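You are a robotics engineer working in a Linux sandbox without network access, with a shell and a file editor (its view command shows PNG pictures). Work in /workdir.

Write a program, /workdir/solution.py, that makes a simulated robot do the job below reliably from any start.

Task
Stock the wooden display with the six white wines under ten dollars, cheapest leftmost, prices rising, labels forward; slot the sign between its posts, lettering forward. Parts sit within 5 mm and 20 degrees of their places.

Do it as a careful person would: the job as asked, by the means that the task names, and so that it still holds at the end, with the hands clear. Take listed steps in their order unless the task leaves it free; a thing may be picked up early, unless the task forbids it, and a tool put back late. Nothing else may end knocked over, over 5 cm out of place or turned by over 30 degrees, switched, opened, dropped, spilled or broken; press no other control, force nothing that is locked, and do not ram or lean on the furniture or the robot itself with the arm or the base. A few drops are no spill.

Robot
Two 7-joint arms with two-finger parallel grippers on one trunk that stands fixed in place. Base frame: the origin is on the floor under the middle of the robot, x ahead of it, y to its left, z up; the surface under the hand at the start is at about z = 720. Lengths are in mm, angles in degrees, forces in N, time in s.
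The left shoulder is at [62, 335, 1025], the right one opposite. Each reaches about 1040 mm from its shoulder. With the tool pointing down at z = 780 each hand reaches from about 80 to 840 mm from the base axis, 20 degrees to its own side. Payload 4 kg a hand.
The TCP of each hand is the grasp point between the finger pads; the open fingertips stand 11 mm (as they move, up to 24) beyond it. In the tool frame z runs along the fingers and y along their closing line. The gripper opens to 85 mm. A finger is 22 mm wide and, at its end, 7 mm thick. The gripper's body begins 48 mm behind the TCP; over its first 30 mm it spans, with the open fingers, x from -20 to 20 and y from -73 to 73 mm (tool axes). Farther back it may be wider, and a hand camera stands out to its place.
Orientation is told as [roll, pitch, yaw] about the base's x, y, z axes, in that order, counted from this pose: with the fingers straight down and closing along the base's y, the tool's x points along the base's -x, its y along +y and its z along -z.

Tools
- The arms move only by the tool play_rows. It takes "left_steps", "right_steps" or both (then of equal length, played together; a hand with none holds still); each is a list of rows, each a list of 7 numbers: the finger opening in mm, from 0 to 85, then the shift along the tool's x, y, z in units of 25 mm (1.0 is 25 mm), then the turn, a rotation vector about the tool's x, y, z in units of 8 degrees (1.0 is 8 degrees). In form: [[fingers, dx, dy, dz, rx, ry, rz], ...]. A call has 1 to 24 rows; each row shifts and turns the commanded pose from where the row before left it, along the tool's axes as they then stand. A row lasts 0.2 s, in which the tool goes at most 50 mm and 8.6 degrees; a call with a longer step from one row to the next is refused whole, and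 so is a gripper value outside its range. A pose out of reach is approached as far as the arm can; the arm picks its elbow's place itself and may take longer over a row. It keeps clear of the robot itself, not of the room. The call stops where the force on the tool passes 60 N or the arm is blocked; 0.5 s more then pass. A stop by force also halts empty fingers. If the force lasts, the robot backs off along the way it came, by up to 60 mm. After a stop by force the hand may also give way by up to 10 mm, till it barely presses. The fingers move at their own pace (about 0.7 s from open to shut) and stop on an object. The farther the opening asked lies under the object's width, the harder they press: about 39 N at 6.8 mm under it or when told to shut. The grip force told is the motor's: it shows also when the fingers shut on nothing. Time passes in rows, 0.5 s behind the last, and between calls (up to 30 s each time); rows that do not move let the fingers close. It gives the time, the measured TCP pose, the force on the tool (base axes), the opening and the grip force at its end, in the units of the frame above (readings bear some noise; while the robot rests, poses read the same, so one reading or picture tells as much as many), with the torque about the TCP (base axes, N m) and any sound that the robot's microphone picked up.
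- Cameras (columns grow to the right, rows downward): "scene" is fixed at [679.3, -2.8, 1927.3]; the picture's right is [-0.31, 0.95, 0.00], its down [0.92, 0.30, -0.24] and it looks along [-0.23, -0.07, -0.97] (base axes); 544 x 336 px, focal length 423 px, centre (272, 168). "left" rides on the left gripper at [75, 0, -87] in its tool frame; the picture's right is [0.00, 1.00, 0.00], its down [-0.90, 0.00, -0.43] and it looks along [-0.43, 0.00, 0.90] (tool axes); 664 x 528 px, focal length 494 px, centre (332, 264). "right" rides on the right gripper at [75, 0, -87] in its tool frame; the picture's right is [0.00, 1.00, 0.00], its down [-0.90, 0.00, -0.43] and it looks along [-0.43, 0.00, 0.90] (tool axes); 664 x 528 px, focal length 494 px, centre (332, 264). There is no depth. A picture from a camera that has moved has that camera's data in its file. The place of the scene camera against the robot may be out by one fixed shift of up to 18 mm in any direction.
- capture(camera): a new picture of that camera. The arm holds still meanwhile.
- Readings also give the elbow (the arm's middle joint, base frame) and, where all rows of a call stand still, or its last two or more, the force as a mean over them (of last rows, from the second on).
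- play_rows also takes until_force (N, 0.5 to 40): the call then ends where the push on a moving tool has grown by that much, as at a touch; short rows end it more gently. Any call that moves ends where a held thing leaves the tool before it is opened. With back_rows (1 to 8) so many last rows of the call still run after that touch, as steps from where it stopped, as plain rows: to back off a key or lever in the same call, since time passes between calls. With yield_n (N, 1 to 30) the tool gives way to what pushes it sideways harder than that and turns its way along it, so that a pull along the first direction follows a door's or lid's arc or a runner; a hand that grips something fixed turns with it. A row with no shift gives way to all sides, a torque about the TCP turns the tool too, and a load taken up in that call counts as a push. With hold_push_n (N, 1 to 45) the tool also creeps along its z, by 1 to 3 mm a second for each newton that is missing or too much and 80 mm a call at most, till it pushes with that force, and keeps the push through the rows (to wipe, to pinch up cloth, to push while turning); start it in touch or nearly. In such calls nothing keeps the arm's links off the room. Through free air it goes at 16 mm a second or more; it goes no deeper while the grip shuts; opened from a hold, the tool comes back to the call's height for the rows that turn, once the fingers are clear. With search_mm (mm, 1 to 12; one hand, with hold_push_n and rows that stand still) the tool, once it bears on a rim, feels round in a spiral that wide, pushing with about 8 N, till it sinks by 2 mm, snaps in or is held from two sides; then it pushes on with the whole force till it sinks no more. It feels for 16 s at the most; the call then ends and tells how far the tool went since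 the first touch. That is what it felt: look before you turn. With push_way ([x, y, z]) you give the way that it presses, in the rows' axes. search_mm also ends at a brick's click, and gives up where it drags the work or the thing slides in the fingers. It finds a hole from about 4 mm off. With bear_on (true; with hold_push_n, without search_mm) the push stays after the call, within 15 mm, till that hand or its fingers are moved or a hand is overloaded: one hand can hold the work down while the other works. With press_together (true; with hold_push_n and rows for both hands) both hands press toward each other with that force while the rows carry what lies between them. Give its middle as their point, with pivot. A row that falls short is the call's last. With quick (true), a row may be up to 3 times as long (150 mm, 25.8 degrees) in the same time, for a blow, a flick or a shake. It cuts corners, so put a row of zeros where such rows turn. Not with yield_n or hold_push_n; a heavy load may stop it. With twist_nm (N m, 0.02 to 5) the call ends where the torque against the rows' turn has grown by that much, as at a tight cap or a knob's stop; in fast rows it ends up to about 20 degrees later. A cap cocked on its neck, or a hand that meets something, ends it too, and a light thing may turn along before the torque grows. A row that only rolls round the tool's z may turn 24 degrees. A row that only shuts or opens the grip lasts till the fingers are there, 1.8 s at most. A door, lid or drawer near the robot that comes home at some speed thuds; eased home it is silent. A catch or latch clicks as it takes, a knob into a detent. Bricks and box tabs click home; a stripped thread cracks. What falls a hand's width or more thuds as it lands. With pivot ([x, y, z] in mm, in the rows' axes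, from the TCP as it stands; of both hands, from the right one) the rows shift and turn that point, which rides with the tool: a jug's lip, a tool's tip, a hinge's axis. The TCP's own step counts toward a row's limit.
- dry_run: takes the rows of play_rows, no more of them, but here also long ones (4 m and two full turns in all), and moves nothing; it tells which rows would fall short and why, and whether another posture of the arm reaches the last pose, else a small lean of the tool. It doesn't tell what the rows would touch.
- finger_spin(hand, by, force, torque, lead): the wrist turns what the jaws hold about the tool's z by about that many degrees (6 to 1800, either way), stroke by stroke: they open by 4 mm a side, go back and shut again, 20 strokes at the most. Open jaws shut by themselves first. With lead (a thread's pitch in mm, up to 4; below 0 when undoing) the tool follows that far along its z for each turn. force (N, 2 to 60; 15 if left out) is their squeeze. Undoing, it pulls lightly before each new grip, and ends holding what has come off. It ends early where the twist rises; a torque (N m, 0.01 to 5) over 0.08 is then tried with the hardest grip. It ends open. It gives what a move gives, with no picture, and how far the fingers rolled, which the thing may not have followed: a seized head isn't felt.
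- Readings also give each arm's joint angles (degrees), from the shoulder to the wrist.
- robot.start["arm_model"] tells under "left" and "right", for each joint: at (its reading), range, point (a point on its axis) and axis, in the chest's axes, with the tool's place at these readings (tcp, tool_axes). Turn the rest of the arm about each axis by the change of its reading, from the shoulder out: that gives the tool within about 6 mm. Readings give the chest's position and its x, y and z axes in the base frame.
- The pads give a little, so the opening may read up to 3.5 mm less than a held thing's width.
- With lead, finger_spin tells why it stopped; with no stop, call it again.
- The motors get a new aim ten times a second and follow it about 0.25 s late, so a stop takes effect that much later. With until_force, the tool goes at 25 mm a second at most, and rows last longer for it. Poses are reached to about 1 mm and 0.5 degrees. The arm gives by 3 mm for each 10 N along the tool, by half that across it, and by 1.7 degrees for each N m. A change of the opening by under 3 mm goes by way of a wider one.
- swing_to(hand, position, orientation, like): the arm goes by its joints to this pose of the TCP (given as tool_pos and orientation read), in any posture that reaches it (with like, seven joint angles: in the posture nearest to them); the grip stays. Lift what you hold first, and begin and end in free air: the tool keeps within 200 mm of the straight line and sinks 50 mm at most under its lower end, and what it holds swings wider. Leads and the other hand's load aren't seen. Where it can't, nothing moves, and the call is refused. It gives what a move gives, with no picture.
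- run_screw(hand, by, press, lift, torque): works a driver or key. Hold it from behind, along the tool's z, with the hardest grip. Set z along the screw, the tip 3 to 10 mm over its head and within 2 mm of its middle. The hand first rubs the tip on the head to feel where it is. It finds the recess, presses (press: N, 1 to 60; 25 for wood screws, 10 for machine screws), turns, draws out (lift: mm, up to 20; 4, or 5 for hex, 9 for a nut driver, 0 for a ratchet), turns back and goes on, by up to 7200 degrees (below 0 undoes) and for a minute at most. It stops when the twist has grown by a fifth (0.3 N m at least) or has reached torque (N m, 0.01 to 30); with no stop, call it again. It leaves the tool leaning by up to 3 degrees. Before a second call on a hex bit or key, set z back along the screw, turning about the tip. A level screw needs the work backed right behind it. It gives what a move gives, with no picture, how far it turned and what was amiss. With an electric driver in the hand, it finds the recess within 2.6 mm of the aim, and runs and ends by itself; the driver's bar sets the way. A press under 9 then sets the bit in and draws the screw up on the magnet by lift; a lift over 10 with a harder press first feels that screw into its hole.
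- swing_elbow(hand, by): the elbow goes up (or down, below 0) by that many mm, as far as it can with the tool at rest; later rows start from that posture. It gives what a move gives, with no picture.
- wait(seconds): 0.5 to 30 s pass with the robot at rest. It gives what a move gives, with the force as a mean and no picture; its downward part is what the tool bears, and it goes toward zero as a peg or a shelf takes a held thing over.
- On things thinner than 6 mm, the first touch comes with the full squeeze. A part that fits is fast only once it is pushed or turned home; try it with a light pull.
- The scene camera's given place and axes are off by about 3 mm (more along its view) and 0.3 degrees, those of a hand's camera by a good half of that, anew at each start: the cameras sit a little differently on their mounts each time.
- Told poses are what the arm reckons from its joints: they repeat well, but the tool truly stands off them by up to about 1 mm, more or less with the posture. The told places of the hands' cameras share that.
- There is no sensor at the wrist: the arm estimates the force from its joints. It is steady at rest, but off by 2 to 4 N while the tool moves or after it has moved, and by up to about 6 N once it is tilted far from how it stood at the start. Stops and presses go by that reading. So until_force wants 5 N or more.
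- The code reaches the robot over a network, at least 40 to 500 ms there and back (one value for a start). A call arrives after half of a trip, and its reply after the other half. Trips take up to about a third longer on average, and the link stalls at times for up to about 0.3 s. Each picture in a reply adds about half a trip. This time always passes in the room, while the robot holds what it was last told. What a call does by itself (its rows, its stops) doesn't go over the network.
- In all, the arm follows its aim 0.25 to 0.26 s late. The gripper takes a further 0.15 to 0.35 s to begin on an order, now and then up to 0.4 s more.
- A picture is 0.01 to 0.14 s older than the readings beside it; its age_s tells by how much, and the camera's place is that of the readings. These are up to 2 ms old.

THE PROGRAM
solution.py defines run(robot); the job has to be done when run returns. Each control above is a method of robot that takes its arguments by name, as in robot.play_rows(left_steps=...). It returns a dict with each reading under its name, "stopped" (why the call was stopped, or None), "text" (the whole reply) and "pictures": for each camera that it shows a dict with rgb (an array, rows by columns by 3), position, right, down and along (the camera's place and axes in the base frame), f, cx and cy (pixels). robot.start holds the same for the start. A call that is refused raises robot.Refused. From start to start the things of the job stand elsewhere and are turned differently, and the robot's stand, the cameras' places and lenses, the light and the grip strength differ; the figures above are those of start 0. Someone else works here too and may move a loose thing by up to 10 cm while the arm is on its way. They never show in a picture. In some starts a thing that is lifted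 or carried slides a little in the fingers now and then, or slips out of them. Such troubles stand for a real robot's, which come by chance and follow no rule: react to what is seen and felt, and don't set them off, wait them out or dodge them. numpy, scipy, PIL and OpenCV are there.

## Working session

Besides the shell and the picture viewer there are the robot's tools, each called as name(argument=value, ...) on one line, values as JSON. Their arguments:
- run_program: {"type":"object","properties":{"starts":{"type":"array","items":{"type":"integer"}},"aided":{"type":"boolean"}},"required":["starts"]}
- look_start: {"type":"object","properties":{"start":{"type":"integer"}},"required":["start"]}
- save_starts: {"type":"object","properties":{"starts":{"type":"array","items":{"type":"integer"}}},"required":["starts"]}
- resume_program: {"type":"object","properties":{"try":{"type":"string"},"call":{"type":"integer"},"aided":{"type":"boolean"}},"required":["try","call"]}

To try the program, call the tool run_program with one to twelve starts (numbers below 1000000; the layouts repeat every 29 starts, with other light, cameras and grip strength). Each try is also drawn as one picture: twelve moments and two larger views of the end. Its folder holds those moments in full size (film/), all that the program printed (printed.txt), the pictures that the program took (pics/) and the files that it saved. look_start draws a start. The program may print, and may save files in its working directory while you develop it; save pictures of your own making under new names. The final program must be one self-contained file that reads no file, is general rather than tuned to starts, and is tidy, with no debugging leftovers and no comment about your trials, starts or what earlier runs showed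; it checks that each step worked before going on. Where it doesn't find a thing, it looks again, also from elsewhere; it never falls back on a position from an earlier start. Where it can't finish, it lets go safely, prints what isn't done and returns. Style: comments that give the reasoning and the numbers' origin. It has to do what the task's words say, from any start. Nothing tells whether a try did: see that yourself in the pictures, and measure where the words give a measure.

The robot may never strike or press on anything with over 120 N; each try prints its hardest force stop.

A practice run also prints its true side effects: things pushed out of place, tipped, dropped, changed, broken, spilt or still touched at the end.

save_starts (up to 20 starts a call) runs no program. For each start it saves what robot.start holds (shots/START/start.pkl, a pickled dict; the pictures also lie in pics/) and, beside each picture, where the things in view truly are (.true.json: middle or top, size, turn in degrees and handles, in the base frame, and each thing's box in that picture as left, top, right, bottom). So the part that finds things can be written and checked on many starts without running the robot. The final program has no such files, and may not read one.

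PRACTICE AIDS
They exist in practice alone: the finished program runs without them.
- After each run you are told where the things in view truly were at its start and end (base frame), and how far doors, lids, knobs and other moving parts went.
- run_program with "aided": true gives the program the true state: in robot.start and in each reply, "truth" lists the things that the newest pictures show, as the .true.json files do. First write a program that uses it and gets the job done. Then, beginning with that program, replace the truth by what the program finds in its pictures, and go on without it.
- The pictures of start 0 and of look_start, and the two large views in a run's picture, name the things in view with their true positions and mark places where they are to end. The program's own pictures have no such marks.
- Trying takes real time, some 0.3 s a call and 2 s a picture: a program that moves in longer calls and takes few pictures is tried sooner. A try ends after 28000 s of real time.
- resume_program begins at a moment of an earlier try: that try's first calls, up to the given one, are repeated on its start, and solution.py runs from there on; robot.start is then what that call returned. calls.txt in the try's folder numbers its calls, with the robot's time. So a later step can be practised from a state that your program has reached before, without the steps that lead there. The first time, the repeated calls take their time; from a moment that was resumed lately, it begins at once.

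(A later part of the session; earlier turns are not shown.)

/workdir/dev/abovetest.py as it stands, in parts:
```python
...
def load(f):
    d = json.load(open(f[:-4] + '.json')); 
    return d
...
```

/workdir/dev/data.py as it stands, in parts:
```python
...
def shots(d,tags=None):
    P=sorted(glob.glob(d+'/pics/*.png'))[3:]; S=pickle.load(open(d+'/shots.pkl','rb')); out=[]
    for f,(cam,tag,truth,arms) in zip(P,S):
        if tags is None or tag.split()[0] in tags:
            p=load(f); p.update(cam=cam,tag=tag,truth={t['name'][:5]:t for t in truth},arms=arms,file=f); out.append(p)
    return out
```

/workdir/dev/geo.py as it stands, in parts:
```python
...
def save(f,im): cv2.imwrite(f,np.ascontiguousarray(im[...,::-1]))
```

run_program(starts=[29,30,32,33,64,36,38,68,40,71,45,46], aided=true)

```text
start 29: the program ran to its end; ended at 638 s after 352 calls; force stops 0; side effects: none; picture: runs/041_start29/film.png
truly, at the start (base frame, mm): pinot gris bottle middle [494.0, 363.0, 868.0], turned -147.0 degrees; riesling bottle middle [707.0, -99.0, 868.0], turned 16.0 degrees; chenin blanc bottle middle [569.0, -493.0, 868.0], turned -171.0 degrees; chardonnay bottle middle [317.0, 275.0, 868.0], turned 80.0 degrees; sauvignon blanc bottle middle [484.0, 207.0, 868.0], turned 156.0 degrees; viognier bottle middle [472.0, -365.0, 868.0], turned 46.0 degrees; chalkboard sign middle [365.0, 15.0, 773.0], turned -90.0 degrees; muscadet bottle middle [339.0, -233.0, 868.0], turned -114.0 degrees; gamay bottle middle [340.0, -491.0, 868.0], turned -130.0 degrees; merlot bottle middle [339.0, 394.0, 868.0], turned -76.0 degrees
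truly, at the end (base frame, mm): pinot gris bottle middle [569.0, 239.0, 886.0], turned -91.0 degrees; riesling bottle middle [569.0, 148.0, 886.0], turned -93.0 degrees; chenin blanc bottle middle [570.0, 58.0, 886.0], turned -89.0 degrees; chardonnay bottle middle [568.0, -32.0, 886.0], turned -90.0 degrees; sauvignon blanc bottle middle [568.0, -122.0, 886.0], turned -90.0 degrees; viognier bottle middle [569.0, -211.0, 886.0], turned -91.0 degrees; chalkboard sign middle [651.0, 14.0, 1092.0], turned -90.0 degrees; merlot bottle middle [339.0, 394.0, 868.0], turned -76.0 degrees; semillon bottle middle [530.0, 502.0, 868.0], turned -60.0 degrees; gamay bottle middle [340.0, -491.0, 868.0], turned -130.0 degrees
Done: from the left $5.99, $6.99, $7.49, $8.49, $8.99, $9.79, and the sign is up.

start 30: the program ran to its end; ended at 684 s after 400 calls; force stops 0; side effects: none; picture: runs/041_start30/film.png
truly, at the start (base frame, mm): pinot gris bottle middle [400.0, 453.0, 868.0], turned 83.0 degrees; riesling bottle middle [688.0, -434.0, 868.0], turned 23.0 degrees; chenin blanc bottle middle [470.0, -454.0, 868.0], turned -79.0 degrees; chardonnay bottle middle [447.0, 19.0, 868.0], turned -24.0 degrees; sauvignon blanc bottle middle [680.0, 353.0, 868.0], turned 170.0 degrees; viognier bottle middle [345.0, -427.0, 868.0], turned -90.0 degrees; chalkboard sign middle [365.0, -35.0, 773.0], turned -90.0 degrees; muscadet bottle middle [339.0, -283.0, 868.0], turned -114.0 degrees; merlot bottle middle [339.0, 343.0, 868.0], turned -76.0 degrees
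truly, at the end (base frame, mm): pinot gris bottle middle [569.0, 189.0, 886.0], turned -88.0 degrees; riesling bottle middle [569.0, 99.0, 886.0], turned -89.0 degrees; chenin blanc bottle middle [570.0, 11.0, 886.0], turned -91.0 degrees; chardonnay bottle middle [570.0, -80.0, 886.0], turned -90.0 degrees; sauvignon blanc bottle middle [571.0, -169.0, 886.0], turned -90.0 degrees; viognier bottle middle [569.0, -260.0, 886.0], turned -90.0 degrees; chalkboard sign middle [650.0, -36.0, 1093.0], turned -90.0 degrees; merlot bottle middle [339.0, 343.0, 868.0], turned -76.0 degrees; semillon bottle middle [530.0, 452.0, 868.0], turned -60.0 degrees; gamay bottle middle [340.0, -541.0, 868.0], turned -130.0 degrees
Trouble: the bottle for $8.99 at (416, 205) slipped in the fingers.
Done: from the left $5.99, $6.99, $7.49, $8.49, $8.99, $9.79, and the sign is up.

start 32: the program ran to its end; ended at 1749 s after 984 calls; force stops 0; side effects: none; picture: runs/041_start32/film.png
truly, at the start (base frame, mm): pinot gris bottle middle [406.0, 334.0, 868.0], turned 161.0 degrees; riesling bottle middle [408.0, -302.0, 868.0], turned 0.0 degrees; chenin blanc bottle middle [693.0, -292.0, 868.0], turned -71.0 degrees; chardonnay bottle middle [404.0, 111.0, 868.0], turned -87.0 degrees; sauvignon blanc bottle middle [776.0, 283.0, 868.0], turned 4.0 degrees; viognier bottle middle [509.0, -463.0, 868.0], turned -43.0 degrees; chalkboard sign middle [315.0, 15.0, 773.0], turned -90.0 degrees; muscadet bottle middle [289.0, -233.0, 868.0], turned -114.0 degrees; merlot bottle middle [289.0, 393.0, 868.0], turned -76.0 degrees
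truly, at the end (base frame, mm): pinot gris bottle middle [517.0, 241.0, 886.0], turned -91.0 degrees; riesling bottle middle [520.0, 152.0, 886.0], turned -90.0 degrees; chenin blanc bottle middle [520.0, 61.0, 886.0], turned -89.0 degrees; chardonnay bottle middle [520.0, -30.0, 886.0], turned -91.0 degrees; sauvignon blanc bottle middle [518.0, -121.0, 886.0], turned -90.0 degrees; viognier bottle middle [519.0, -212.0, 886.0], turned -91.0 degrees; chalkboard sign middle [315.0, 15.0, 773.0], turned -90.0 degrees; semillon bottle middle [480.0, 502.0, 868.0], turned -60.0 degrees; merlot bottle middle [289.0, 393.0, 868.0], turned -76.0 degrees
Trouble: the sign seems to have been moved.
Trouble: the sign seems to have been moved.
Trouble: the sign seems to have been moved.
Trouble: the sign seems to have been moved.
Trouble: the sign seems to have been moved.
Trouble: the sign seems to have been moved.
Trouble: the sign seems to have been moved.
Trouble: the sign seems to have been moved.
Trouble: the sign seems to have been moved.
Trouble: the sign seems to have been moved.
Trouble: the sign seems to have been moved.
Trouble: the sign seems to have been moved.
Trouble: the sign seems to have been moved.
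Not done: the sign isn't slotted.

start 33: the program ran to its end; ended at 773 s after 384 calls; force stops 0; side effects: none; picture: runs/041_start33/film.png
truly, at the start (base frame, mm): pinot gris bottle middle [354.0, 493.0, 868.0], turned -164.0 degrees; riesling bottle middle [797.0, -410.0, 868.0], turned 39.0 degrees; chenin blanc bottle middle [567.0, -480.0, 868.0], turned 55.0 degrees; chardonnay bottle middle [718.0, 321.0, 868.0], turned -90.0 degrees; sauvignon blanc bottle middle [465.0, 153.0, 868.0], turned 117.0 degrees; viognier bottle middle [453.0, -399.0, 868.0], turned 0.0 degrees; chalkboard sign middle [365.0, -35.0, 773.0], turned -90.0 degrees; muscadet bottle middle [339.0, -283.0, 868.0], turned -114.0 degrees; merlot bottle middle [339.0, 343.0, 868.0], turned -76.0 degrees
truly, at the end (base frame, mm): pinot gris bottle middle [568.0, 189.0, 886.0], turned -91.0 degrees; riesling bottle middle [569.0, 101.0, 886.0], turned -88.0 degrees; chenin blanc bottle middle [569.0, 12.0, 886.0], turned -91.0 degrees; chardonnay bottle middle [570.0, -80.0, 886.0], turned -90.0 degrees; sauvignon blanc bottle middle [567.0, -170.0, 886.0], turned -91.0 degrees; viognier bottle middle [570.0, -260.0, 886.0], turned -88.0 degrees; chalkboard sign middle [649.0, -36.0, 1093.0], turned -90.0 degrees; merlot bottle middle [339.0, 343.0, 868.0], turned -76.0 degrees; semillon bottle middle [530.0, 452.0, 868.0], turned -60.0 degrees; gamay bottle middle [340.0, -541.0, 868.0], turned -130.0 degrees
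Done: from the left $5.99, $6.99, $7.49, $8.49, $8.99, $9.79, and the sign is up.

start 64: the program ran to its end; ended at 754 s after 351 calls; force stops 0; side effects: none; picture: runs/041_start64/film.png
truly, at the start (base frame, mm): pinot gris bottle middle [412.0, 408.0, 868.0], turned 88.0 degrees; riesling bottle middle [481.0, -221.0, 868.0], turned -4.0 degrees; chenin blanc bottle middle [746.0, -237.0, 868.0], turned 104.0 degrees; chardonnay bottle middle [438.0, 156.0, 868.0], turned -12.0 degrees; sauvignon blanc bottle middle [736.0, 276.0, 868.0], turned -139.0 degrees; viognier bottle middle [639.0, -443.0, 868.0], turned -142.0 degrees; chalkboard sign middle [365.0, -85.0, 773.0], turned -90.0 degrees; merlot bottle middle [339.0, 293.0, 868.0], turned -76.0 degrees; muscadet bottle middle [339.0, -333.0, 868.0], turned -114.0 degrees
truly, at the end (base frame, mm): pinot gris bottle middle [568.0, 141.0, 886.0], turned -90.0 degrees; riesling bottle middle [569.0, 49.0, 886.0], turned -90.0 degrees; chenin blanc bottle middle [568.0, -40.0, 886.0], turned -90.0 degrees; chardonnay bottle middle [570.0, -130.0, 886.0], turned -90.0 degrees; sauvignon blanc bottle middle [567.0, -221.0, 886.0], turned -89.0 degrees; viognier bottle middle [567.0, -310.0, 886.0], turned -90.0 degrees; chalkboard sign middle [651.0, -86.0, 1092.0], turned -90.0 degrees; merlot bottle middle [339.0, 293.0, 868.0], turned -76.0 degrees; semillon bottle middle [530.0, 402.0, 868.0], turned -60.0 degrees; gamay bottle middle [340.0, -591.0, 868.0], turned -130.0 degrees
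Done: from the left $5.99, $6.99, $7.49, $8.49, $8.99, $9.79, and the sign is up.

start 36: the program ran to its end; ended at 712 s after 329 calls; force stops 0; side effects: none; picture: runs/041_start36/film.png
truly, at the start (base frame, mm): pinot gris bottle middle [311.0, 469.0, 868.0], turned -27.0 degrees; riesling bottle middle [443.0, -556.0, 868.0], turned 26.0 degrees; chenin blanc bottle middle [442.0, -428.0, 868.0], turned 139.0 degrees; chardonnay bottle middle [423.0, 44.0, 868.0], turned 89.0 degrees; sauvignon blanc bottle middle [750.0, 282.0, 868.0], turned 11.0 degrees; viognier bottle middle [651.0, -437.0, 868.0], turned 100.0 degrees; chalkboard sign middle [315.0, -35.0, 773.0], turned -90.0 degrees; muscadet bottle middle [289.0, -283.0, 868.0], turned -114.0 degrees; merlot bottle middle [289.0, 343.0, 868.0], turned -76.0 degrees; semillon bottle middle [480.0, 452.0, 868.0], turned -60.0 degrees
truly, at the end (base frame, mm): pinot gris bottle middle [519.0, 188.0, 886.0], turned -91.0 degrees; riesling bottle middle [517.0, 101.0, 886.0], turned -89.0 degrees; chenin blanc bottle middle [520.0, 12.0, 886.0], turned -91.0 degrees; chardonnay bottle middle [519.0, -80.0, 886.0], turned -89.0 degrees; sauvignon blanc bottle middle [519.0, -171.0, 886.0], turned -91.0 degrees; viognier bottle middle [519.0, -259.0, 886.0], turned -89.0 degrees; chalkboard sign middle [601.0, -36.0, 1092.0], turned -90.0 degrees; semillon bottle middle [480.0, 452.0, 868.0], turned -60.0 degrees; merlot bottle middle [289.0, 343.0, 868.0], turned -76.0 degrees
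Done: from the left $5.99, $6.99, $7.49, $8.49, $8.99, $9.79, and the sign is up.

start 38: the program ran to its end; ended at 681 s after 341 calls; force stops 0; side effects: none; picture: runs/041_start38/film.png
truly, at the start (base frame, mm): pinot gris bottle middle [396.0, 349.0, 868.0], turned 0.0 degrees; riesling bottle middle [705.0, -108.0, 868.0], turned 76.0 degrees; chenin blanc bottle middle [576.0, -321.0, 868.0], turned 126.0 degrees; chardonnay bottle middle [330.0, 550.0, 868.0], turned -82.0 degrees; sauvignon blanc bottle middle [702.0, 248.0, 868.0], turned -66.0 degrees; viognier bottle middle [391.0, 73.0, 868.0], turned 1.0 degrees; chalkboard sign middle [315.0, 65.0, 773.0], turned -90.0 degrees; merlot bottle middle [289.0, 443.0, 868.0], turned -76.0 degrees; muscadet bottle middle [289.0, -183.0, 868.0], turned -114.0 degrees; semillon bottle middle [480.0, 552.0, 868.0], turned -60.0 degrees
truly, at the end (base frame, mm): pinot gris bottle middle [520.0, 290.0, 886.0], turned -88.0 degrees; riesling bottle middle [519.0, 200.0, 886.0], turned -90.0 degrees; chenin blanc bottle middle [521.0, 111.0, 886.0], turned -90.0 degrees; chardonnay bottle middle [518.0, 19.0, 886.0], turned -93.0 degrees; sauvignon blanc bottle middle [519.0, -72.0, 886.0], turned -92.0 degrees; viognier bottle middle [519.0, -159.0, 886.0], turned -89.0 degrees; chalkboard sign middle [600.0, 64.0, 1093.0], turned -90.0 degrees; semillon bottle middle [480.0, 552.0, 868.0], turned -60.0 degrees; merlot bottle middle [289.0, 443.0, 868.0], turned -76.0 degrees
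Done: from the left $5.99, $6.99, $7.49, $8.49, $8.99, $9.79, and the sign is up.

start 68: the program ran to its end; ended at 803 s after 360 calls; force stops 0; side effects: none; picture: runs/041_start68/film.png
truly, at the start (base frame, mm): pinot gris bottle middle [344.0, 582.0, 868.0], turned 4.0 degrees; riesling bottle middle [516.0, -272.0, 868.0], turned 67.0 degrees; chenin blanc bottle middle [657.0, -425.0, 868.0], turned 137.0 degrees; chardonnay bottle middle [467.0, 335.0, 868.0], turned 50.0 degrees; sauvignon blanc bottle middle [759.0, 376.0, 868.0], turned -167.0 degrees; viognier bottle middle [341.0, -310.0, 868.0], turned -131.0 degrees; chalkboard sign middle [365.0, 65.0, 773.0], turned -90.0 degrees; merlot bottle middle [339.0, 443.0, 868.0], turned -76.0 degrees; muscadet bottle middle [339.0, -183.0, 868.0], turned -114.0 degrees
truly, at the end (base frame, mm): pinot gris bottle middle [568.0, 288.0, 886.0], turned -90.0 degrees; riesling bottle middle [569.0, 200.0, 886.0], turned -90.0 degrees; chenin blanc bottle middle [571.0, 109.0, 886.0], turned -89.0 degrees; chardonnay bottle middle [570.0, 19.0, 886.0], turned -88.0 degrees; sauvignon blanc bottle middle [568.0, -72.0, 886.0], turned -91.0 degrees; viognier bottle middle [569.0, -159.0, 886.0], turned -91.0 degrees; chalkboard sign middle [651.0, 64.0, 1092.0], turned -90.0 degrees; merlot bottle middle [339.0, 443.0, 868.0], turned -76.0 degrees; semillon bottle middle [530.0, 552.0, 868.0], turned -60.0 degrees; gamay bottle middle [340.0, -441.0, 868.0], turned -130.0 degrees
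Done: from the left $5.99, $6.99, $7.49, $8.49, $8.99, $9.79, and the sign is up.

start 40: the program ran to its end; ended at 627 s after 368 calls; force stops 0; side effects: none; picture: runs/041_start40/film.png
truly, at the start (base frame, mm): pinot gris bottle middle [419.0, 297.0, 868.0], turned 78.0 degrees; riesling bottle middle [485.0, -340.0, 868.0], turned -154.0 degrees; chenin blanc bottle middle [793.0, -336.0, 868.0], turned -94.0 degrees; chardonnay bottle middle [452.0, 125.0, 868.0], turned 118.0 degrees; sauvignon blanc bottle middle [683.0, 386.0, 868.0], turned 24.0 degrees; viognier bottle middle [343.0, -311.0, 868.0], turned -12.0 degrees; chalkboard sign middle [365.0, 65.0, 773.0], turned -90.0 degrees; muscadet bottle middle [339.0, -183.0, 868.0], turned -114.0 degrees; merlot bottle middle [339.0, 443.0, 868.0], turned -76.0 degrees
truly, at the end (base frame, mm): pinot gris bottle middle [568.0, 289.0, 886.0], turned -90.0 degrees; riesling bottle middle [569.0, 200.0, 886.0], turned -88.0 degrees; chenin blanc bottle middle [570.0, 109.0, 886.0], turned -90.0 degrees; chardonnay bottle middle [569.0, 19.0, 886.0], turned -89.0 degrees; sauvignon blanc bottle middle [567.0, -72.0, 886.0], turned -89.0 degrees; viognier bottle middle [569.0, -160.0, 886.0], turned -90.0 degrees; chalkboard sign middle [650.0, 64.0, 1093.0], turned -90.0 degrees; merlot bottle middle [339.0, 443.0, 868.0], turned -76.0 degrees; semillon bottle middle [530.0, 552.0, 868.0], turned -60.0 degrees; gamay bottle middle [340.0, -441.0, 868.0], turned -130.0 degrees
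Trouble: the sign seems to have been moved.
Done: from the left $5.99, $6.99, $7.49, $8.49, $8.99, $9.79, and the sign is up.

start 71: the program ran to its end; ended at 747 s after 400 calls; force stops 0; side effects: none; picture: runs/041_start71/film.png
truly, at the start (base frame, mm): pinot gris bottle middle [360.0, 452.0, 868.0], turned -179.0 degrees; riesling bottle middle [722.0, -358.0, 868.0], turned -106.0 degrees; chenin blanc bottle middle [432.0, -530.0, 868.0], turned -178.0 degrees; chardonnay bottle middle [398.0, -40.0, 868.0], turned -105.0 degrees; sauvignon blanc bottle middle [662.0, 179.0, 868.0], turned -96.0 degrees; viognier bottle middle [556.0, -418.0, 868.0], turned 25.0 degrees; chalkboard sign middle [315.0, -35.0, 773.0], turned -90.0 degrees; merlot bottle middle [289.0, 343.0, 868.0], turned -76.0 degrees; muscadet bottle middle [289.0, -283.0, 868.0], turned -114.0 degrees; semillon bottle middle [480.0, 452.0, 868.0], turned -60.0 degrees
truly, at the end (base frame, mm): pinot gris bottle middle [519.0, 190.0, 886.0], turned -93.0 degrees; riesling bottle middle [518.0, 99.0, 886.0], turned -90.0 degrees; chenin blanc bottle middle [519.0, 9.0, 886.0], turned -88.0 degrees; chardonnay bottle middle [520.0, -79.0, 886.0], turned -89.0 degrees; sauvignon blanc bottle middle [518.0, -169.0, 886.0], turned -92.0 degrees; viognier bottle middle [519.0, -262.0, 886.0], turned -89.0 degrees; chalkboard sign middle [601.0, -36.0, 1092.0], turned -90.0 degrees; semillon bottle middle [480.0, 452.0, 868.0], turned -60.0 degrees; merlot bottle middle [289.0, 343.0, 868.0], turned -76.0 degrees
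Trouble: the left arm didn't get through: the hand fell short of its aim.
Done: from the left $5.99, $6.99, $7.49, $8.49, $8.99, $9.79, and the sign is up.

start 45: the program ran to its end; ended at 690 s after 345 calls; force stops 0; side effects: none; picture: runs/041_start45/film.png
truly, at the start (base frame, mm): pinot gris bottle middle [563.0, 324.0, 868.0], turned 149.0 degrees; riesling bottle middle [515.0, -358.0, 868.0], turned 158.0 degrees; chenin blanc bottle middle [666.0, -441.0, 868.0], turned 145.0 degrees; chardonnay bottle middle [447.0, 17.0, 868.0], turned -15.0 degrees; sauvignon blanc bottle middle [839.0, 239.0, 868.0], turned 30.0 degrees; viognier bottle middle [376.0, -414.0, 868.0], turned -114.0 degrees; chalkboard sign middle [365.0, -35.0, 773.0], turned -90.0 degrees; gamay bottle middle [340.0, -541.0, 868.0], turned -130.0 degrees; merlot bottle middle [339.0, 343.0, 868.0], turned -76.0 degrees
truly, at the end (base frame, mm): pinot gris bottle middle [571.0, 190.0, 886.0], turned -89.0 degrees; riesling bottle middle [568.0, 97.0, 886.0], turned -85.0 degrees; chenin blanc bottle middle [570.0, 9.0, 886.0], turned -89.0 degrees; chardonnay bottle middle [569.0, -80.0, 886.0], turned -95.0 degrees; sauvignon blanc bottle middle [570.0, -170.0, 886.0], turned -89.0 degrees; viognier bottle middle [568.0, -261.0, 886.0], turned -90.0 degrees; chalkboard sign middle [650.0, -36.0, 1093.0], turned -90.0 degrees; merlot bottle middle [339.0, 343.0, 868.0], turned -76.0 degrees; semillon bottle middle [530.0, 452.0, 868.0], turned -60.0 degrees; gamay bottle middle [340.0, -541.0, 868.0], turned -130.0 degrees
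Done: from the left $5.99, $6.99, $7.49, $8.49, $8.99, $9.79, and the sign is up.

start 46: the program ran to its end; ended at 666 s after 366 calls; force stops 0; side effects: none; picture: runs/041_start46/film.png
truly, at the start (base frame, mm): pinot gris bottle middle [351.0, 454.0, 868.0], turned 180.0 degrees; riesling bottle middle [673.0, -444.0, 868.0], turned -8.0 degrees; chenin blanc bottle middle [555.0, -489.0, 868.0], turned -166.0 degrees; chardonnay bottle middle [458.0, 71.0, 868.0], turned 26.0 degrees; sauvignon blanc bottle middle [790.0, 422.0, 868.0], turned 81.0 degrees; viognier bottle middle [324.0, -409.0, 868.0], turned -12.0 degrees; chalkboard sign middle [365.0, -35.0, 773.0], turned -90.0 degrees; muscadet bottle middle [339.0, -283.0, 868.0], turned -114.0 degrees; merlot bottle middle [339.0, 343.0, 868.0], turned -76.0 degrees
truly, at the end (base frame, mm): pinot gris bottle middle [570.0, 188.0, 886.0], turned -90.0 degrees; riesling bottle middle [570.0, 99.0, 886.0], turned -90.0 degrees; chenin blanc bottle middle [568.0, 8.0, 886.0], turned -90.0 degrees; chardonnay bottle middle [570.0, -82.0, 886.0], turned -88.0 degrees; sauvignon blanc bottle middle [569.0, -171.0, 886.0], turned -89.0 degrees; viognier bottle middle [569.0, -262.0, 886.0], turned -89.0 degrees; chalkboard sign middle [650.0, -36.0, 1093.0], turned -90.0 degrees; merlot bottle middle [339.0, 343.0, 868.0], turned -76.0 degrees; semillon bottle middle [530.0, 452.0, 868.0], turned -60.0 degrees; gamay bottle middle [340.0, -541.0, 868.0], turned -130.0 degrees
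Done: from the left $5.99, $6.99, $7.49, $8.49, $8.99, $9.79, and the sign is up.
```

```bash
cd /workdir && grep -n -A6 "SIGN" runs/041_start32/log.txt | cut -c1-260 | head -50; echo; grep -n -B1 -A6 "SIGN" runs/041_start40/log.txt | cut -c1-260 | head -30; grep -n -B6 -A3 "stop\|raised" runs/041_start71/log.txt | cut -c1-220 | head -40
```

```text
88:[296 580] SIGN 9 0 [array([314.7, 134.7, 809. , -90.1,   3. ,   0. ]), array([314.5, -85.3, 809. ,  89.9,  12. ,   0. ])]
89-[303 600]    find_sign Frame(origin=array([294.7, -32.3, 726. ]), yaw=np.float64(28.13321516710104))
90-[303 600]    raised in check_sign_from_above the sign seems to have been moved
91-[306 606]    raised in run the sign seems to have been moved
92-[349 672]    find_sign Frame(origin=array([314.4,  14.9, 726. ]), yaw=np.float64(-0.06678483289896316))
93-[349 672] SURVEY display [524.   14.6] -0.07 sign [314.4  14.9] -0.07 10
94-[349 672]      the bottle for $10.99 at (293, -236) facing 154 True musca? err [-1.1 -0.4  0. ] f-2 tilt 0
--
104:[349 672] SIGN 9 0 [array([314.5, 134.9, 809. , -90.1,   3. ,   0. ]), array([314.3, -85.1, 809. ,  89.9,  12. ,   0. ])]
105-[356 692]    find_sign Frame(origin=array([288.2, -35.5, 726. ]), yaw=np.float64(27.233215167101037))
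106-[356 692]    raised in check_sign_from_above the sign seems to have been moved
107-[359 700]    raised in run the sign seems to have been moved
108-[410 774]    find_sign Frame(origin=array([314.4,  14.9, 726. ]), yaw=np.float64(-0.06678483289896316))
109-[410 774] SURVEY display [524.   14.6] -0.07 sign [314.4  14.9] -0.07 10
110-[410 774]      the bottle for $10.99 at (294, -235) facing 154 True musca? err [-0.7  0.   0. ] f-2 tilt 0
--
120:[410 774] SIGN 9 0 [array([314.5, 134.9, 809. , -90.1,   3. ,   0. ]), array([314.3, -85.1, 809. ,  89.9,  12. ,   0. ])]
121-[417 794]    find_sign Frame(origin=array([280.5, -40.6, 726. ]), yaw=np.float64(27.233215167101033))
122-[417 794]    raised in check_sign_from_above the sign seems to have been moved
123-[420 801]    raised in run the sign seems to have been moved
124-[465 866]    find_sign Frame(origin=array([314.6,  14.5, 726. ]), yaw=np.float64(0.03321516710103682))
125-[465 866] SURVEY display [524.   14.6] -0.07 sign [314.6  14.5] 0.03 10
126-[465 866]      the bottle at (294, 395) facing -166 False merlo? err [-0.3  0.1  0. ] f0 tilt 0
--
136:[465 866] SIGN 9 0 [array([314.5, 134.5, 809. , -90. ,   3. ,   0. ]), array([314.7, -85.5, 809. ,  90. ,  12. ,   0. ])]
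137-[472 886]    find_sign Frame(origin=array([294.3, -32.5, 726. ]), yaw=np.float64(27.933215167101036))
138-[472 886]    raised in check_sign_from_above the sign seems to have been moved
139-[475 893]    raised in run the sign seems to have been moved
140-[516 957]    find_sign Frame(origin=array([314.6,  14.5, 726. ]), yaw=np.float64(0.03321516710103682))
141-[516 957] SURVEY display [524.   14.6] -0.07 sign [314.6  14.5] 0.03 10
142-[516 957]      the bottle for $12.49 at (485, 504) facing -150 True semil? err [-0.1 -1.   0. ] f0 tilt 0
--
152:[516 957] SIGN 9 0 [array([314.5, 134.5, 809. , -90. ,   3. ,   0. ]), array([314.7, -85.5, 809. ,  90. ,  12. ,   0. ])]
153-[523 977]    find_sign Frame(origin=array([288.4, -35.4, 726. ]), yaw=np.float64(27.233215167101037))
154-[523 977]    raised in check_sign_from_above the sign seems to have been moved
155-[526 985]    raised in run the sign seems to have been moved
156-[571 1052]    find_sign Frame(origin=array([314.4,  14.9, 726. ]), yaw=np.float64(-0.06678483289896375))
157-[571 1052] SURVEY display [524.   14.6] -0.07 sign [314.4  14.9] -0.07 10
158-[571 1052]      the bottle for $9.79 at (524, -213) facing 178 True viogn err [-0.7 -0.6  0. ] f-1 tilt 0
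--
168:[571 1052] SIGN 9 0 [array([314.5, 134.9, 809. , -90.1,   3. ,   0. ]), array([314.3, -85.1, 809. ,  89.9,  12. ,   0. ])]
169-[578 1071]    find_sign Frame(origin=array([294.2, -42.2, 726. ]), yaw=np.float64(27.533215167101034))
170-[578 1071]    raised in check_sign_from_above the sign seems to have been moved
171-[581 1078]    raised in run the sign seems to have been moved
172-[630 1151]    find_sign Frame(origin=array([314.6,  14.7, 726. ]), yaw=np.float64(0.03321516710103682))
173-[630 1151] SURVEY display [524.   14.6] -0.07 sign [314.6  14.7] 0.03 10
174-[630 1151]      the bottle for $10.99 at (294, -236) facing 154 True musca? err [-0.5 -0.1  0. ] f-2 tilt 0
--
184:[630 1151] SIGN 9 0 [array([314.5, 134.7, 809. , -90. ,   3. ,   0. ]), array([314.7, -85.3, 809. ,  90. ,  12. ,   0. ])]
185-[637 1170]    find_sign Frame(origin=array([294.8, -32.2, 726. ]), yaw=np.float64(27.333215167101034))

93-[281 476]      the bottle at (344, -445) facing 138 False gamay err [-0.1 -0.2  0. ] f-2 tilt 0
94:[281 476] SIGN 6 0 [array([364.8, 184.4, 809. , -90. ,  27. ,   0. ]), array([364.8,  64.4, 809. ,  90. ,  36. ,   0. ])]
95-[292 498]    find_sign Frame(origin=array([254.4, 201.1, 726. ]), yaw=np.float64(0.19408707414745283))
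96-[292 498]    raised in check_sign_from_above the sign seems to have been moved
97-[295 502]    raised in run the sign seems to have been moved
98-[336 550]    find_sign Frame(origin=array([364.8,  64.6, 726. ]), yaw=np.float64(-0.005912925852547128))
99-[336 550] SURVEY display [574.6  64.6] -0.01 sign [364.8  64.6] -0.01 10
100-[336 550]      the bottle for $10.99 at (345, -185) facing 156 True musca? err [0.1 0.3 0. ] f0 tilt 0
--
109-[336 550]      the bottle at (344, -445) facing 140 False gamay err [-0.3 -0.1  0. ] f0 tilt 0
110:[336 550] SIGN 6 0 [array([364.8, 184.6, 809. , -90. ,  27. ,   0. ]), array([364.8,  64.6, 809. ,  90. ,  36. ,   0. ])]
111-[345 571]    find_sign Frame(origin=array([365.6,  55. , 726. ]), yaw=np.float64(0.19408707414745274))
112-[351 586]    felt [-208.5 -170.6 -209.9  169.4] [244.1 244. ] [-0. -0. -2.  6.] [-0.  3. -3.  6.]
113-[352 589]    felt [ -90.9 -170.2  -89.8  169.8] [21.6 20.7] [-0. -4. -2.  6.] [-2.  4. -2.  6.]
114-[352 589]    felt [ -90.9 -170.2  -89.8  169.8] [21.6 20.7] [-0. -4. -2.  6.] [-2.  4. -2.  6.]
115-[353 591]    felt [  30.1 -164.4   28.6  175.2] [ -7.1 -23.7] [-1. -3. -1.  6.] [-2.  6. -1.  6.]
116-[354 593]    felt [  75.7 -164.8   73.7  174.9] [ -8.7 -24.4] [ 1. -4. -0.  6.] [-2.  5. -0.  6.]
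9-[47 78]      the bottle at (553, -412) facing -64 True viogn err [-0.7  0.4  0. ] f1 tilt 0
10-[47 78]      the bottle at (360, 446) facing 94 True pinot err [-0.3  0.4  0. ] f3 tilt 0
11-[47 78]      the bottle at (432, -536) facing 94 True cheni err [-0.4 -0.3  0. ] f2 tilt 0
12-[47 78]      the bottle at (294, -545) facing 140 False cheni err [-137.8   -9.3    0. ] f48 tilt 0
13-[51 100] TAG the bottle for $8.49 at (404, -41) 1.69 chard
14-[56 110] TAG the bottle for $10.99 at (294, -285) 1.62 musca
15:[60 118]    raised in read_tag the left arm didn't get through: the hand fell short of its aim
16-[108 196]    find_sign Frame(origin=array([314.4, -35.4, 726. ]), yaw=np.float64(-0.00952889857806465))
17-[108 196] SURVEY display [524.2 -35.3] -0.01 sign [314.4 -35.4] -0.01 10
18-[108 196]      the bottle at (667, 178) facing 174 True sauvi err [-0.5 -0.2  0. ] f0 tilt 0
```

```bash
cd /workdir && cat src/50_sign.py && sed -n 1,189p src/44_survey.py
```

```text
# ---------------------------------------------------------------------------------------------
# Planning the sign's move. Its place is the middle of its lower edge and three turns in degrees:
# about the upright, about its length (the lean) and in its own plane (the pitch).
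# ---------------------------------------------------------------------------------------------

SIGN_GRIP = SIGN_HEIGHT - 12.0          # the pads lie on the board, the tilted palm just over it
SLOT_DEPTH = POST_TOP_Z - SLOT_FLOOR_Z
SLOT_END = 171.0                        # from the display's middle; the board has 1 mm of play
ENTRY_OUT = SLOT_END - 6.5              # the middle of the slot's opening, which is 13 mm long
ENTRY_PITCH, ENTRY_DEPTH = 2.7, 8.0     # one corner is that deep while the other is as far above


def sign_place(middle, axes):
    return np.r_[middle, Rotation.from_matrix(axes).as_euler("ZYX", degrees=True)]


def sign_axes(places):
    """Its back, its left and its up as the columns of a matrix, for each place."""
    return Rotation.from_euler("ZYX", places[..., 3:], degrees=True).as_matrix()


@dataclass
class SignGrip:
    """A hand on the sign: the tool's pose while the sign has that place."""
    arm: Arm
    pose: np.ndarray
    place: np.ndarray

    def poses_at(self, places):
        turns = sign_axes(places) @ sign_axes(self.place).T
        positions = places[..., :3] + turns @ (self.pose - self.place)[:3]
        return pose_from_axes(positions, turns @ tool_axes(self.pose))

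    def tilted(self, by):
        return SignGrip(self.arm, self.pose + [0, 0, 0, 0, by, 0], self.place)


@dataclass
class SignWay:
    """The sign's way from its stand into the slots, with its right corner first.

    The posts are high and far, at the end of the arms' reach. It helps to lean the sign toward
    the robot there, and more so to take steeper grips on the way.
    """
    stand: Frame
    display: Frame
    lean: float
    retilt: float

    def slant(self, depth):
        """The lean in radians, and how far it sets the lower edge back. In the slots it may take
        1.2 of the 2 mm of play, half of that on each side."""
        slant = min(np.radians(self.lean), 1.2 / max(depth, 1))
        return slant, slant * max(depth, 0) / 2

    def line_of(self, corners):
        """The two backs and the out, as place() takes them, of a sign with these lower corners."""
        back, left = self.display.local(corners)
        return np.r_[back - POST_BACK - self.slant(POST_TOP_Z - corners[0, 2])[1], -left[0]]

    def place(self, backs, out, depth, pitch):
        """With the right and the left lower corner that far behind the slots' line, the right one
        that far out and that deep under the posts' tops, and the left end raised by the pitch."""
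        slant, set_back = self.slant(depth)
        corner = self.display.at(POST_BACK + backs[0] + set_back, -out)
        yaw = self.display.yaw + np.degrees((backs[0] - backs[1]) / SIGN_LENGTH)
        place = np.r_[corner[:2], POST_TOP_Z - depth, yaw, -np.degrees(slant), pitch]
        return shifted(place, SIGN_LENGTH / 2 * sign_axes(place)[:, 1])

    def over_stand(self, height, back=0.0):
        return sign_place(self.stand.at(back, 0, height), self.stand.axes)

    @property
    def lifted(self):
        return self.over_stand(130)

    @property
    def before_caps(self):
        """45 mm higher than the caps in the display, and 90 mm in front of them."""
        depth = POST_TOP_Z - (POCKET_FLOOR_Z + BOTTLE_HEIGHT + 45)
        return self.place([-POST_BACK - 90] * 2, SIGN_LENGTH / 2, depth, 0)

    def over_posts(self, back=0.0):
        return self.place([back, back], ENTRY_OUT, -ENTRY_DEPTH, ENTRY_PITCH)

    @property
    def before_posts(self):
        return self.over_posts(-45)

    def down(self, backs=(0, 0), out=SIGN_LENGTH / 2):
        """From just inside both slots to a little under their floors."""
        depths = np.geomspace(ENTRY_DEPTH, SLOT_DEPTH + 3, 6)
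        return np.array([self.place(backs, out, depth, 0) for depth in depths])


def sign_grips(arm, way):
    """(worth, grip) of the free grips of the top edge.

    Up to 120 mm from the middle, the pads of one hand can bear the sign alone. The fingers must
    lie in its plane. They are tilted along it, away from the arm's side: the more so, the lower
    the wrist stays at the posts, and the more it is twisted at the stand.
    """
    first = densify([way.over_stand(0), way.lifted, way.before_caps], 25, 5)
    second = densify([way.before_caps, way.before_posts, way.over_posts()], 25, 5)
    second = np.vstack([second, way.down()])
    obstacles, found = arm.obstacles(way.stand, arm.other.home()), []
    for out, tilt in itertools.product(np.arange(-40, 121, 20), np.arange(0.0, 46.0, 3.0)):
        point = way.stand.at(0, arm.outward * out, SIGN_GRIP)
        grip = SignGrip(arm, make_pose(point, way.stand.yaw - 90 * arm.outward, tilt), first[0])
        poses = np.vstack([backed_off(grip.pose, APPROACH), grip.poses_at(first),
                           grip.tilted(way.retilt).poses_at(second)])
        room, ease = arm.margins(poses, obstacles, OPEN)
        if room.min() > 8:
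            found.append((min(ease.min(), 8) + min(room.min(), 30) / 5 - tilt / 50, grip))
    return found


def sign_plans(world, arms):
    """(way, grips) for both hands, the best first. The worse of the two grips counts the most. A
    lean costs play in the slots, and a change of grips leaves the sign to one hand for a while."""
    found = []
    for lean, retilt in ((0, 0), (3, 0), (6, 0), (9, 0), (0, 21), (6, 21)):
        way = SignWay(world.sign, world.display, lean, retilt)
        lefts, rights = (sign_grips(arm, way) for arm in arms)
        right_poses = np.array([right.pose for _, right in rights])
        for left_worth, left in lefts if rights else []:
            rooms = arms[1].margins(right_poses, arms[1].obstacles(world.sign, left.pose), OPEN)[0]
            for right_worth, right in itertools.compress(rights, rooms > 8):
                worse, better = sorted([left_worth, right_worth])
                found.append((worse + better / 4 - 0.7 * lean - retilt / 2, way, [left, right]))
    return [plan[1:] for plan in sorted(found, key=lambda plan: -plan[0])]


# ---------------------------------------------------------------------------------------------
# Putting the table together from many pictures
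# ---------------------------------------------------------------------------------------------

@dataclass(eq=False)
class Sight:
    """A circle's middle in one picture. Its place follows the camera's calibration."""
    picture: Picture
    pixel: np.ndarray
    height: float
    score: float
    clean: bool                         # most of its edge lies on a circle of the right size

    @property
    def place(self):
        return self.picture.on_level(self.pixel, self.height)

    @property
    def foot(self):
        return self.place - BOTTLE_HEIGHT * UP


def circle_sights(picture, height, rings):
    """True circles score over 0.5, but so do some in a carpet. A glint may spoil the fine fit."""
    sights, radius = [], rings[0][0]
    for rough, score in find_circles(picture, height, rings, 0.45):
        centre, found_radius, share = fit_circle(picture, rough, radius)
        clean = share > 0.55 and abs(found_radius / radius - 1) < 0.13
        if picture.shows(rough):
            pixel = picture.pixels(centre if clean else rough)
            sights.append(Sight(picture, pixel, height, score, clean))
    return sights


def cap_sights(picture, world):
    """Of bottles on the table, and of those in pockets, which stand a little higher."""
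    sights = circle_sights(picture, CAP_Z, CAP_RINGS)
    for sight in sights:
        if world.off_display(picture.on_level(sight.pixel, POCKET_FLOOR_Z + BOTTLE_HEIGHT)) == 0:
            sight.height = POCKET_FLOOR_Z + BOTTLE_HEIGHT
    return sights


def group_sights(sights):
    """Sights that fall on the same place, at most one of each picture in a group. Cameras that
    are not yet calibrated disagree by up to 8 mm."""
    sights = sorted(sights, key=lambda sight: -sight.score)
    places = np.reshape([sight.place for sight in sights], (-1, 3))
    groups, free = [], np.ones(len(sights), bool)
    while free.any():
        group = {}
        for k in np.flatnonzero(free & (norm(places - places[np.argmax(free)]) < 10)):
            group.setdefault(sights[k].picture, sights[k])
            free[k] = False
        groups.append(list(group.values()))
    return groups


def middle_of(sights):
    return np.median([sight.place for sight in sights], axis=0)


def find_display(sights):
    """Its frame and the sights of each pocket, or None: both end pockets and three more in line.
    Three must show in two pictures, as a row of rings in the carpet may fit in any one."""
    best, places = None, np.reshape([sight.place for sight in sights], (-1, 3))
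    for first, last in itertools.combinations(places, 2):
        if abs(norm(first - last) - 2 * pocket_left(0)) > 8:
            continue
        # The front is the long side that faces the robot.
        frame = Frame((first + last) / 2 * [1, 1, 0], bearing(first - last) % 180 - 90)
        pockets = frame.at(0, pocket_left(np.arange(POCKET_COUNT)), RIM_Z)
        near = norm(pockets[:, None] - places) < 9
        counts = np.sort(near.sum(1))
        if counts[1] >= 1 and counts[-3] >= 2 and (best is None or near.sum() > best[1].sum()):
            best = frame, near
    return best and (best[0], [list(itertools.compress(sights, row)) for row in best[1]])


def calibrate(mounts, display, pockets, caps):
    """Corrects the cameras' mounts and the display's place, so that all the sights agree.

    A mount is off by about 1.5 mm (more along the view) and 0.15 degrees; a sight by 0.5 mm.
    """
    def misfits(values):
        for mount, corrected in zip(mounts, values[3:].reshape(-1, 6)):
            mount[:] = corrected
        display.origin[:2], display.yaw = values[:2], values[2]
        errors = [sight.place - display.at(0, pocket_left(index), RIM_Z)
                  for index, group in enumerate(pockets) for sight in group]
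        for group in caps:
            places = np.array([sight.place for sight in group])
            errors += list(places - places.mean(0))
        usual = np.tile([1.5, 1.5, 2.5, 0.15, 0.15, 0.15], len(mounts))
        return np.r_[np.ravel(errors) / 0.5, values[3:] / usual]

    start = np.r_[display.origin[:2], display.yaw, np.ravel(mounts)]
    misfits(optimize.least_squares(misfits, start, loss="soft_l1", f_scale=2).x)


def find_caps(pictures, sights):
    """The sights of each bottle's cap: at least half of the pictures that show the place agree
    on it, and a tag's string lies under it."""
    caps = []
    for group in group_sights(sights):
        clearest = [sight for sight in group if sight.score > group[0].score - 0.2]
        top = middle_of(clearest)
        if (len(group) >= sum(picture.shows(top, 12) for picture in pictures) / 2
                and all(norm((middle_of(cap) - top)[:2]) > 60 for cap in caps)
                and find_facing(clearest)[1] > 0.25):
            caps.append(clearest)
    return caps


def outline_contrast(picture, sign):
    """How much darker and bluer it is just inside the sign's outline than just outside, summed
    along it. Darkness alone would also follow the board's shadow on the brown wood."""
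    corners = np.array(list(itertools.product((-0.5, 0.5), (-0.5, 0.5), (0, 1))))
    corners = sign.at(*(corners * [SIGN_THICKNESS, SIGN_LENGTH, SIGN_HEIGHT]).T)
    outline = cv2.convexHull(np.float32(picture.pixels(corners)))[:, 0]
    sides = np.roll(outline, -1, 0) - outline
    pixels = outline + np.linspace(0.05, 0.95, 25)[:, None, None] * sides
    outward = unit(sides[:, ::-1] * [1, -1]) * np.array([0.6, 1.8])[:, None, None, None]
    step = sample(picture.log, pixels + outward) - sample(picture.log, pixels - outward)
    weights = picture.has(pixels) * np.sqrt(norm(sides))
    return np.sum(np.clip(step.mean(0) @ [2, 1, -2], -0.2, 1.0) * weights)


def fit_sign(pictures, sign):
    """The frame near this one whose outline is the clearest. Whole grids of shifts and turns are
    tried, each finer than the last: a plain climb would stick on the stand's edge or a shadow."""
    pictures = [picture for picture in pictures if picture.shows(sign.at(0, [-150, 0, 150])).any()]
    for scale in (1, 0.3, 0.1):
        steps = scale * np.linspace(-1, 1, 13)
        for backs, lefts, turns in ((12 * steps, [0], 3 * steps[::2]), ([0], 24 * steps, [0])):
            frames = [Frame(sign.at(back, left), sign.yaw + turn)
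                      for back, left, turn in itertools.product(backs, lefts, turns)]
            sign = max(frames, key=lambda frame: sum(outline_contrast(p, frame) for p in pictures))
    return sign


def find_sign(pictures, display):
    """The sign upright in its stand, or None. All pictures are laid over each other at the height
    of its top edge, where it then makes a dark bar with the lighter table on both sides."""
    cell, half = 3.0, 60
    backs, lefts = np.arange(-450, 330, cell), np.arange(-WALL_SIDE, WALL_SIDE, cell)
    points = display.at(backs[:, None], lefts, SIGN_STAND_Z + SIGN_HEIGHT - 5)
    shown = np.array([picture.shows(points) for picture in pictures])
    light = np.array([picture.colours(points)[..., 1] / picture.brightness for picture in pictures])
    light = np.float32((np.sum(np.minimum(light, 0.8) * shown, 0) + 0.08) / (shown.sum(0) + 0.1))
    # The robot's trunk, the wall's shadow and the table's far edge make dark bars too.
    on_table = (points[..., 0] > 240) & (abs(lefts) < 400) & (abs(backs + 70) < 300)[:, None]
    best = (0.0, None)
    for turn in np.arange(-90.0, 90.0, 2.0):
        kernel = np.zeros((2 * half + 1,) * 2, np.float32)
        ends = np.rint(half + np.outer([1, -1], level(turn + 90)[1::-1]) * SIGN_LENGTH / 2 / cell)
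        cv2.line(kernel, *ends.astype(int).tolist(), 1)
        line = cv2.filter2D(light, -1, kernel / kernel.sum())
        aside = np.rint(level(turn)[:2] * 25 / cell).astype(int)
        beside = np.minimum(np.roll(line, aside, (0, 1)), np.roll(line, -aside, (0, 1)))
        score = (beside - line) * on_table
        if score.max() > best[0]:
            middle = points.reshape(-1, 3)[score.argmax()] - (SIGN_HEIGHT - 5) * UP
            best = (score.max(), Frame(middle, display.yaw + turn))
    return fit_sign(pictures, best[1]) if best[0] > 0.2 else None      # a sign scores over 0.3


def find_lettering(picture, sign):
    """The sign's origin and pitch, slid and turned in its own plane to where the picture shows the
    thin white frame round its lettering (308.4 x 82.7 mm); or None if it shows no such frame."""
    cell = 0.5
    lefts, ups = np.arange(-200, 200, cell), np.arange(-120, 120, cell)
    points = sign.at(-SIGN_THICKNESS / 2, lefts, SIGN_HEIGHT / 2 + ups[:, None])
    lines = cv2.morphologyEx(picture.tones(points).mean(-1), cv2.MORPH_TOPHAT, np.ones((11, 11)))
    lines = np.float32(np.tanh(lines) * picture.shows(points))
    frame = np.array([-1 - 1j, 1 - 1j, 1 + 1j, -1 + 1j])
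    frame = (154.2 * frame.real + 41.35j * frame.imag) / cell
    matches = []
    for pitch in np.arange(-12, 12.1, 0.25):
        corners = 16 * (frame * np.exp(1j * np.radians(pitch)) + 330 + 170j)    # in 1/16 of a cell
        pattern = np.zeros((341, 661), np.uint8)
        cv2.polylines(pattern, [np.int32([corners.real, corners.imag]).T], True, 255, 2, cv2.LINE_AA, 4)
        match = cv2.matchTemplate(lines, np.float32(pattern / pattern.sum()), cv2.TM_CCORR)
        _, score, _, (column, row) = cv2.minMaxLoc(match)
        matches.append((score, sign.at(0, lefts[column + 330], ups[row + 170]), pitch))
    score, origin, pitch = max(matches, key=lambda found: found[0])
    return (origin, pitch) if score > 0.25 else None    # the frame scores 0.6, all else under 0.15
```

```bash
cd /workdir && cat dev/abovetest.py; cat src/40_see.py | sed -n 1,70p; ls runs/041_start32/pics | sed -n '1,3p'; python - <<'E'
import pickle
s=pickle.load(open('runs/041_start32/shots.pkl','rb'))
print([(i,x[0]) for i,x in enumerate(s) if x[1]=='check_sign_from_above'][:4], len(s))
E
ls runs/041_start32/pics | wc -l
```

```text
import sys, json, glob, pickle, re
sys.path.insert(0, '/tmp')
import os; os.system('cat /workdir/src/*.py > /tmp/S.py')
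import S, numpy as np
from PIL import Image
np.set_printoptions(suppress=True, precision=2)
def load(f):
    d = json.load(open(f[:-4] + '.json')); 
    return d
for run in sys.argv[1:]:
    shots = pickle.load(open(f'/workdir/runs/{run}/shots.pkl', 'rb'))
    files = sorted(glob.glob(f'/workdir/runs/{run}/pics/*.png'), key=lambda f: int(os.path.basename(f).split('_')[0]))[-len(shots):]
    idx = [i for i, s in enumerate(shots) if s[1] == 'check_sign_from_above']
    for i in idx[::2][:2]:
        pics = []
        for k in (i, i + 1):
            d = load(files[k]); d = d.get('camera', d)
            if 'f' not in d: print(d); sys.exit()
            d['rgb'] = np.array(Image.open(files[k]).convert('RGB')); pics.append(S.Picture(d, np.zeros(6), 85))
        t = [t for s in shots[:i + 2] for t in s[2] if t['name'].startswith('chalk')][-1]
        true = S.Frame(np.array([*t['centre'][:2], 726.]), 0.)
        disp = S.Frame(true.at(210, 0, -726), 0.)
        c = lambda b, l=0: sum(S.outline_contrast(p, S.Frame(true.at(b, l), 0.)) for p in pics)
        print(run, S.find_sign(pics, disp).origin - true.origin, 'local', S.fit_sign(pics, true).origin - true.origin, 'best %.0f' % max(c(b) for b in np.arange(-3, 3, .5)), 'else %.0f' % max(c(s * b) for s in (1, -1) for b in np.arange(8, 60, 1.)))


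# ---------------------------------------------------------------------------------------------
# Pictures
# ---------------------------------------------------------------------------------------------

DISC_RADIUS = 9.25                      # every cap has a gold or black disc of this size on top
CAP_RINGS = ((DISC_RADIUS, 2 / 3), (13.9, 1 / 3))   # radius and weight: the disc, the cap's edge
POCKET_RINGS = ((POCKET_RADIUS, 1.0),)
CAP_Z = TABLE_Z + BOTTLE_HEIGHT


class Picture:
    """A picture with its camera. The mount's correction is shared by all of a camera's pictures."""

    def __init__(self, data, mount, opening):
        self.rgb = np.asarray(data["rgb"], np.uint8)
        self.log = np.log(self.rgb + np.float32(20))
        self.brightness = np.median(self.rgb[..., 1]) + 1.0
        self.told_eye = np.array(data["position"], float)
        self.told_axes = np.array([data["right"], data["down"], data["along"]], float).T
        self.focal, self.centre = data["f"], np.array([data["cx"], data["cy"]]) - 0.5
        self.mount, self.opening = mount, opening

    @property
    def eye(self):
        return self.told_eye + self.told_axes @ self.mount[:3]

    @property
    def axes(self):
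        return self.told_axes @ Rotation.from_rotvec(self.mount[3:6], degrees=True).as_matrix()

    def pixels(self, points):
        local = (points - self.eye) @ self.axes
        return self.centre + self.focal * local[..., :2] / np.maximum(local[..., 2:], 1.0)

    def on_level(self, pixels, height):
        """Where the rays of these pixels meet a level plane (far off, if they don't)."""
        rays = (pixels - self.centre) / self.focal @ self.axes[:, :2].T + self.axes[:, 2]
        return self.eye + rays * (height - self.eye[2]) / np.minimum(rays[..., 2:], -0.05)

    def shows(self, points, margin=2):
        return self.has(self.pixels(points), margin)

    def has(self, pixels, margin=2):
        """Inside the picture and off the fingers, which fill its lower corners."""
        u, v = np.moveaxis(pixels, -1, 0)
        rows, columns = self.rgb.shape[:2]
        inside = (u > margin) & (u < columns - 1 - margin) & (v > margin) & (v < rows - 1 - margin)
        return inside & ((v < 325 - margin) | (abs(u - self.centre[0]) < 1.9 * self.opening - margin))

    def tones(self, points):
        """Logarithms of the colours at these points: their differences are the same in any light."""
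        return sample(self.log, self.pixels(points))

    def colours(self, points):
        return sample(self.rgb, self.pixels(points)).astype(np.float32)


def sample(image, pixels):
    flat = np.resize(np.float32(pixels), (pixels.size // 2048 + 1, 1024, 2))    # OpenCV's row limit
    values = cv2.remap(image, flat, None, cv2.INTER_LINEAR, borderMode=cv2.BORDER_REPLICATE)
    return values.reshape(-1, 3)[:pixels.size // 2].reshape(*pixels.shape[:-1], 3)


def find_circles(picture, height, rings, least):
    """(centre, score) of level circles with these rings at that height, the clearest first.

    The picture is redrawn as seen from straight above. The score is how well the colour edges
    run along the rings, whichever side is the brighter: 1 if they do all round.
000_left.json
000_left.png
000_right.json
[(100, 'left'), (101, 'right'), (120, 'left'), (121, 'right')] 342
690
```

```bash
cd /workdir && python - <<'E'
import pickle, glob, os
from PIL import Image
ims=[]
for run in ('041_start32','041_start40'):
    s=pickle.load(open(f'runs/{run}/shots.pkl','rb'))
    files = sorted(glob.glob(f'runs/{run}/pics/*.png'), key=lambda f: int(os.path.basename(f).split('_')[0]))[-len(s):]
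    i=[i for i,x in enumerate(s) if x[1]=='check_sign_from_above'][0]
    ims+= [Image.open(files[i]),Image.open(files[i+1])]
W=Image.new('RGB',(664*2,528*2))
for k,im in enumerate(ims): W.paste(im,(664*(k%2),528*(k//2)))
W.save('tmp/above.png')
E
python dev/abovetest.py $(ls runs | grep '^041')
```

```text
041_start29 [ 0.48 12.58  0.  ] local [-2.4 24.   0. ] best 523 else 200
041_start30 [-1.6 10.6  0. ] local [-1.8 -3.2  0. ] best 626 else 180
041_start32 [-19.5  -54.38   0.  ] local [ 2.2 -0.   0. ] best 487 else 91
041_start32 [-29.39 -59.63   0.  ] local [  1.72 -16.4    0.  ] best 490 else 103
041_start33 [ 1.39 19.8   0.  ] local [ 1.4 19.6  0. ] best 630 else 241
041_start36 [-0.09  3.99  0.  ] local [-0.2  4.   0. ] best 466 else 177
041_start38 [0.01 0.89 0.  ] local [1.4  0.02 0.  ] best 480 else 117
041_start40 [ 2.   52.86  0.  ] local [ 1.82 15.2   0.  ] best 563 else 180
041_start40 [ 2.  15.2  0. ] local [ 2.  15.2  0. ] best 556 else 196
041_start45 [ 1.   10.19  0.  ] local [ 0.93 10.4   0.  ] best 673 else 204
041_start46 [-1.2 23.8  0. ] local [-1.2  0.4  0. ] best 877 else 256Traceback (most recent call last):
  File "/workdir/dev/abovetest.py", line 24, in <module>
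    print(run, S.find_sign(pics, disp).origin - true.origin, 'local', S.fit_sign(pics, true).origin - true.origin, 'best %.0f' % max(c(b) for b in np.arange(-3, 3, .5)), 'else %.0f' % max(c(s * b) for s in (1, -1) for b in np.arange(8, 60, 1.)))
               ^^^^^^^^^^^^^^^^^^^^^^^^^^^^^^
AttributeError: 'NoneType' object has no attribute 'origin'
```

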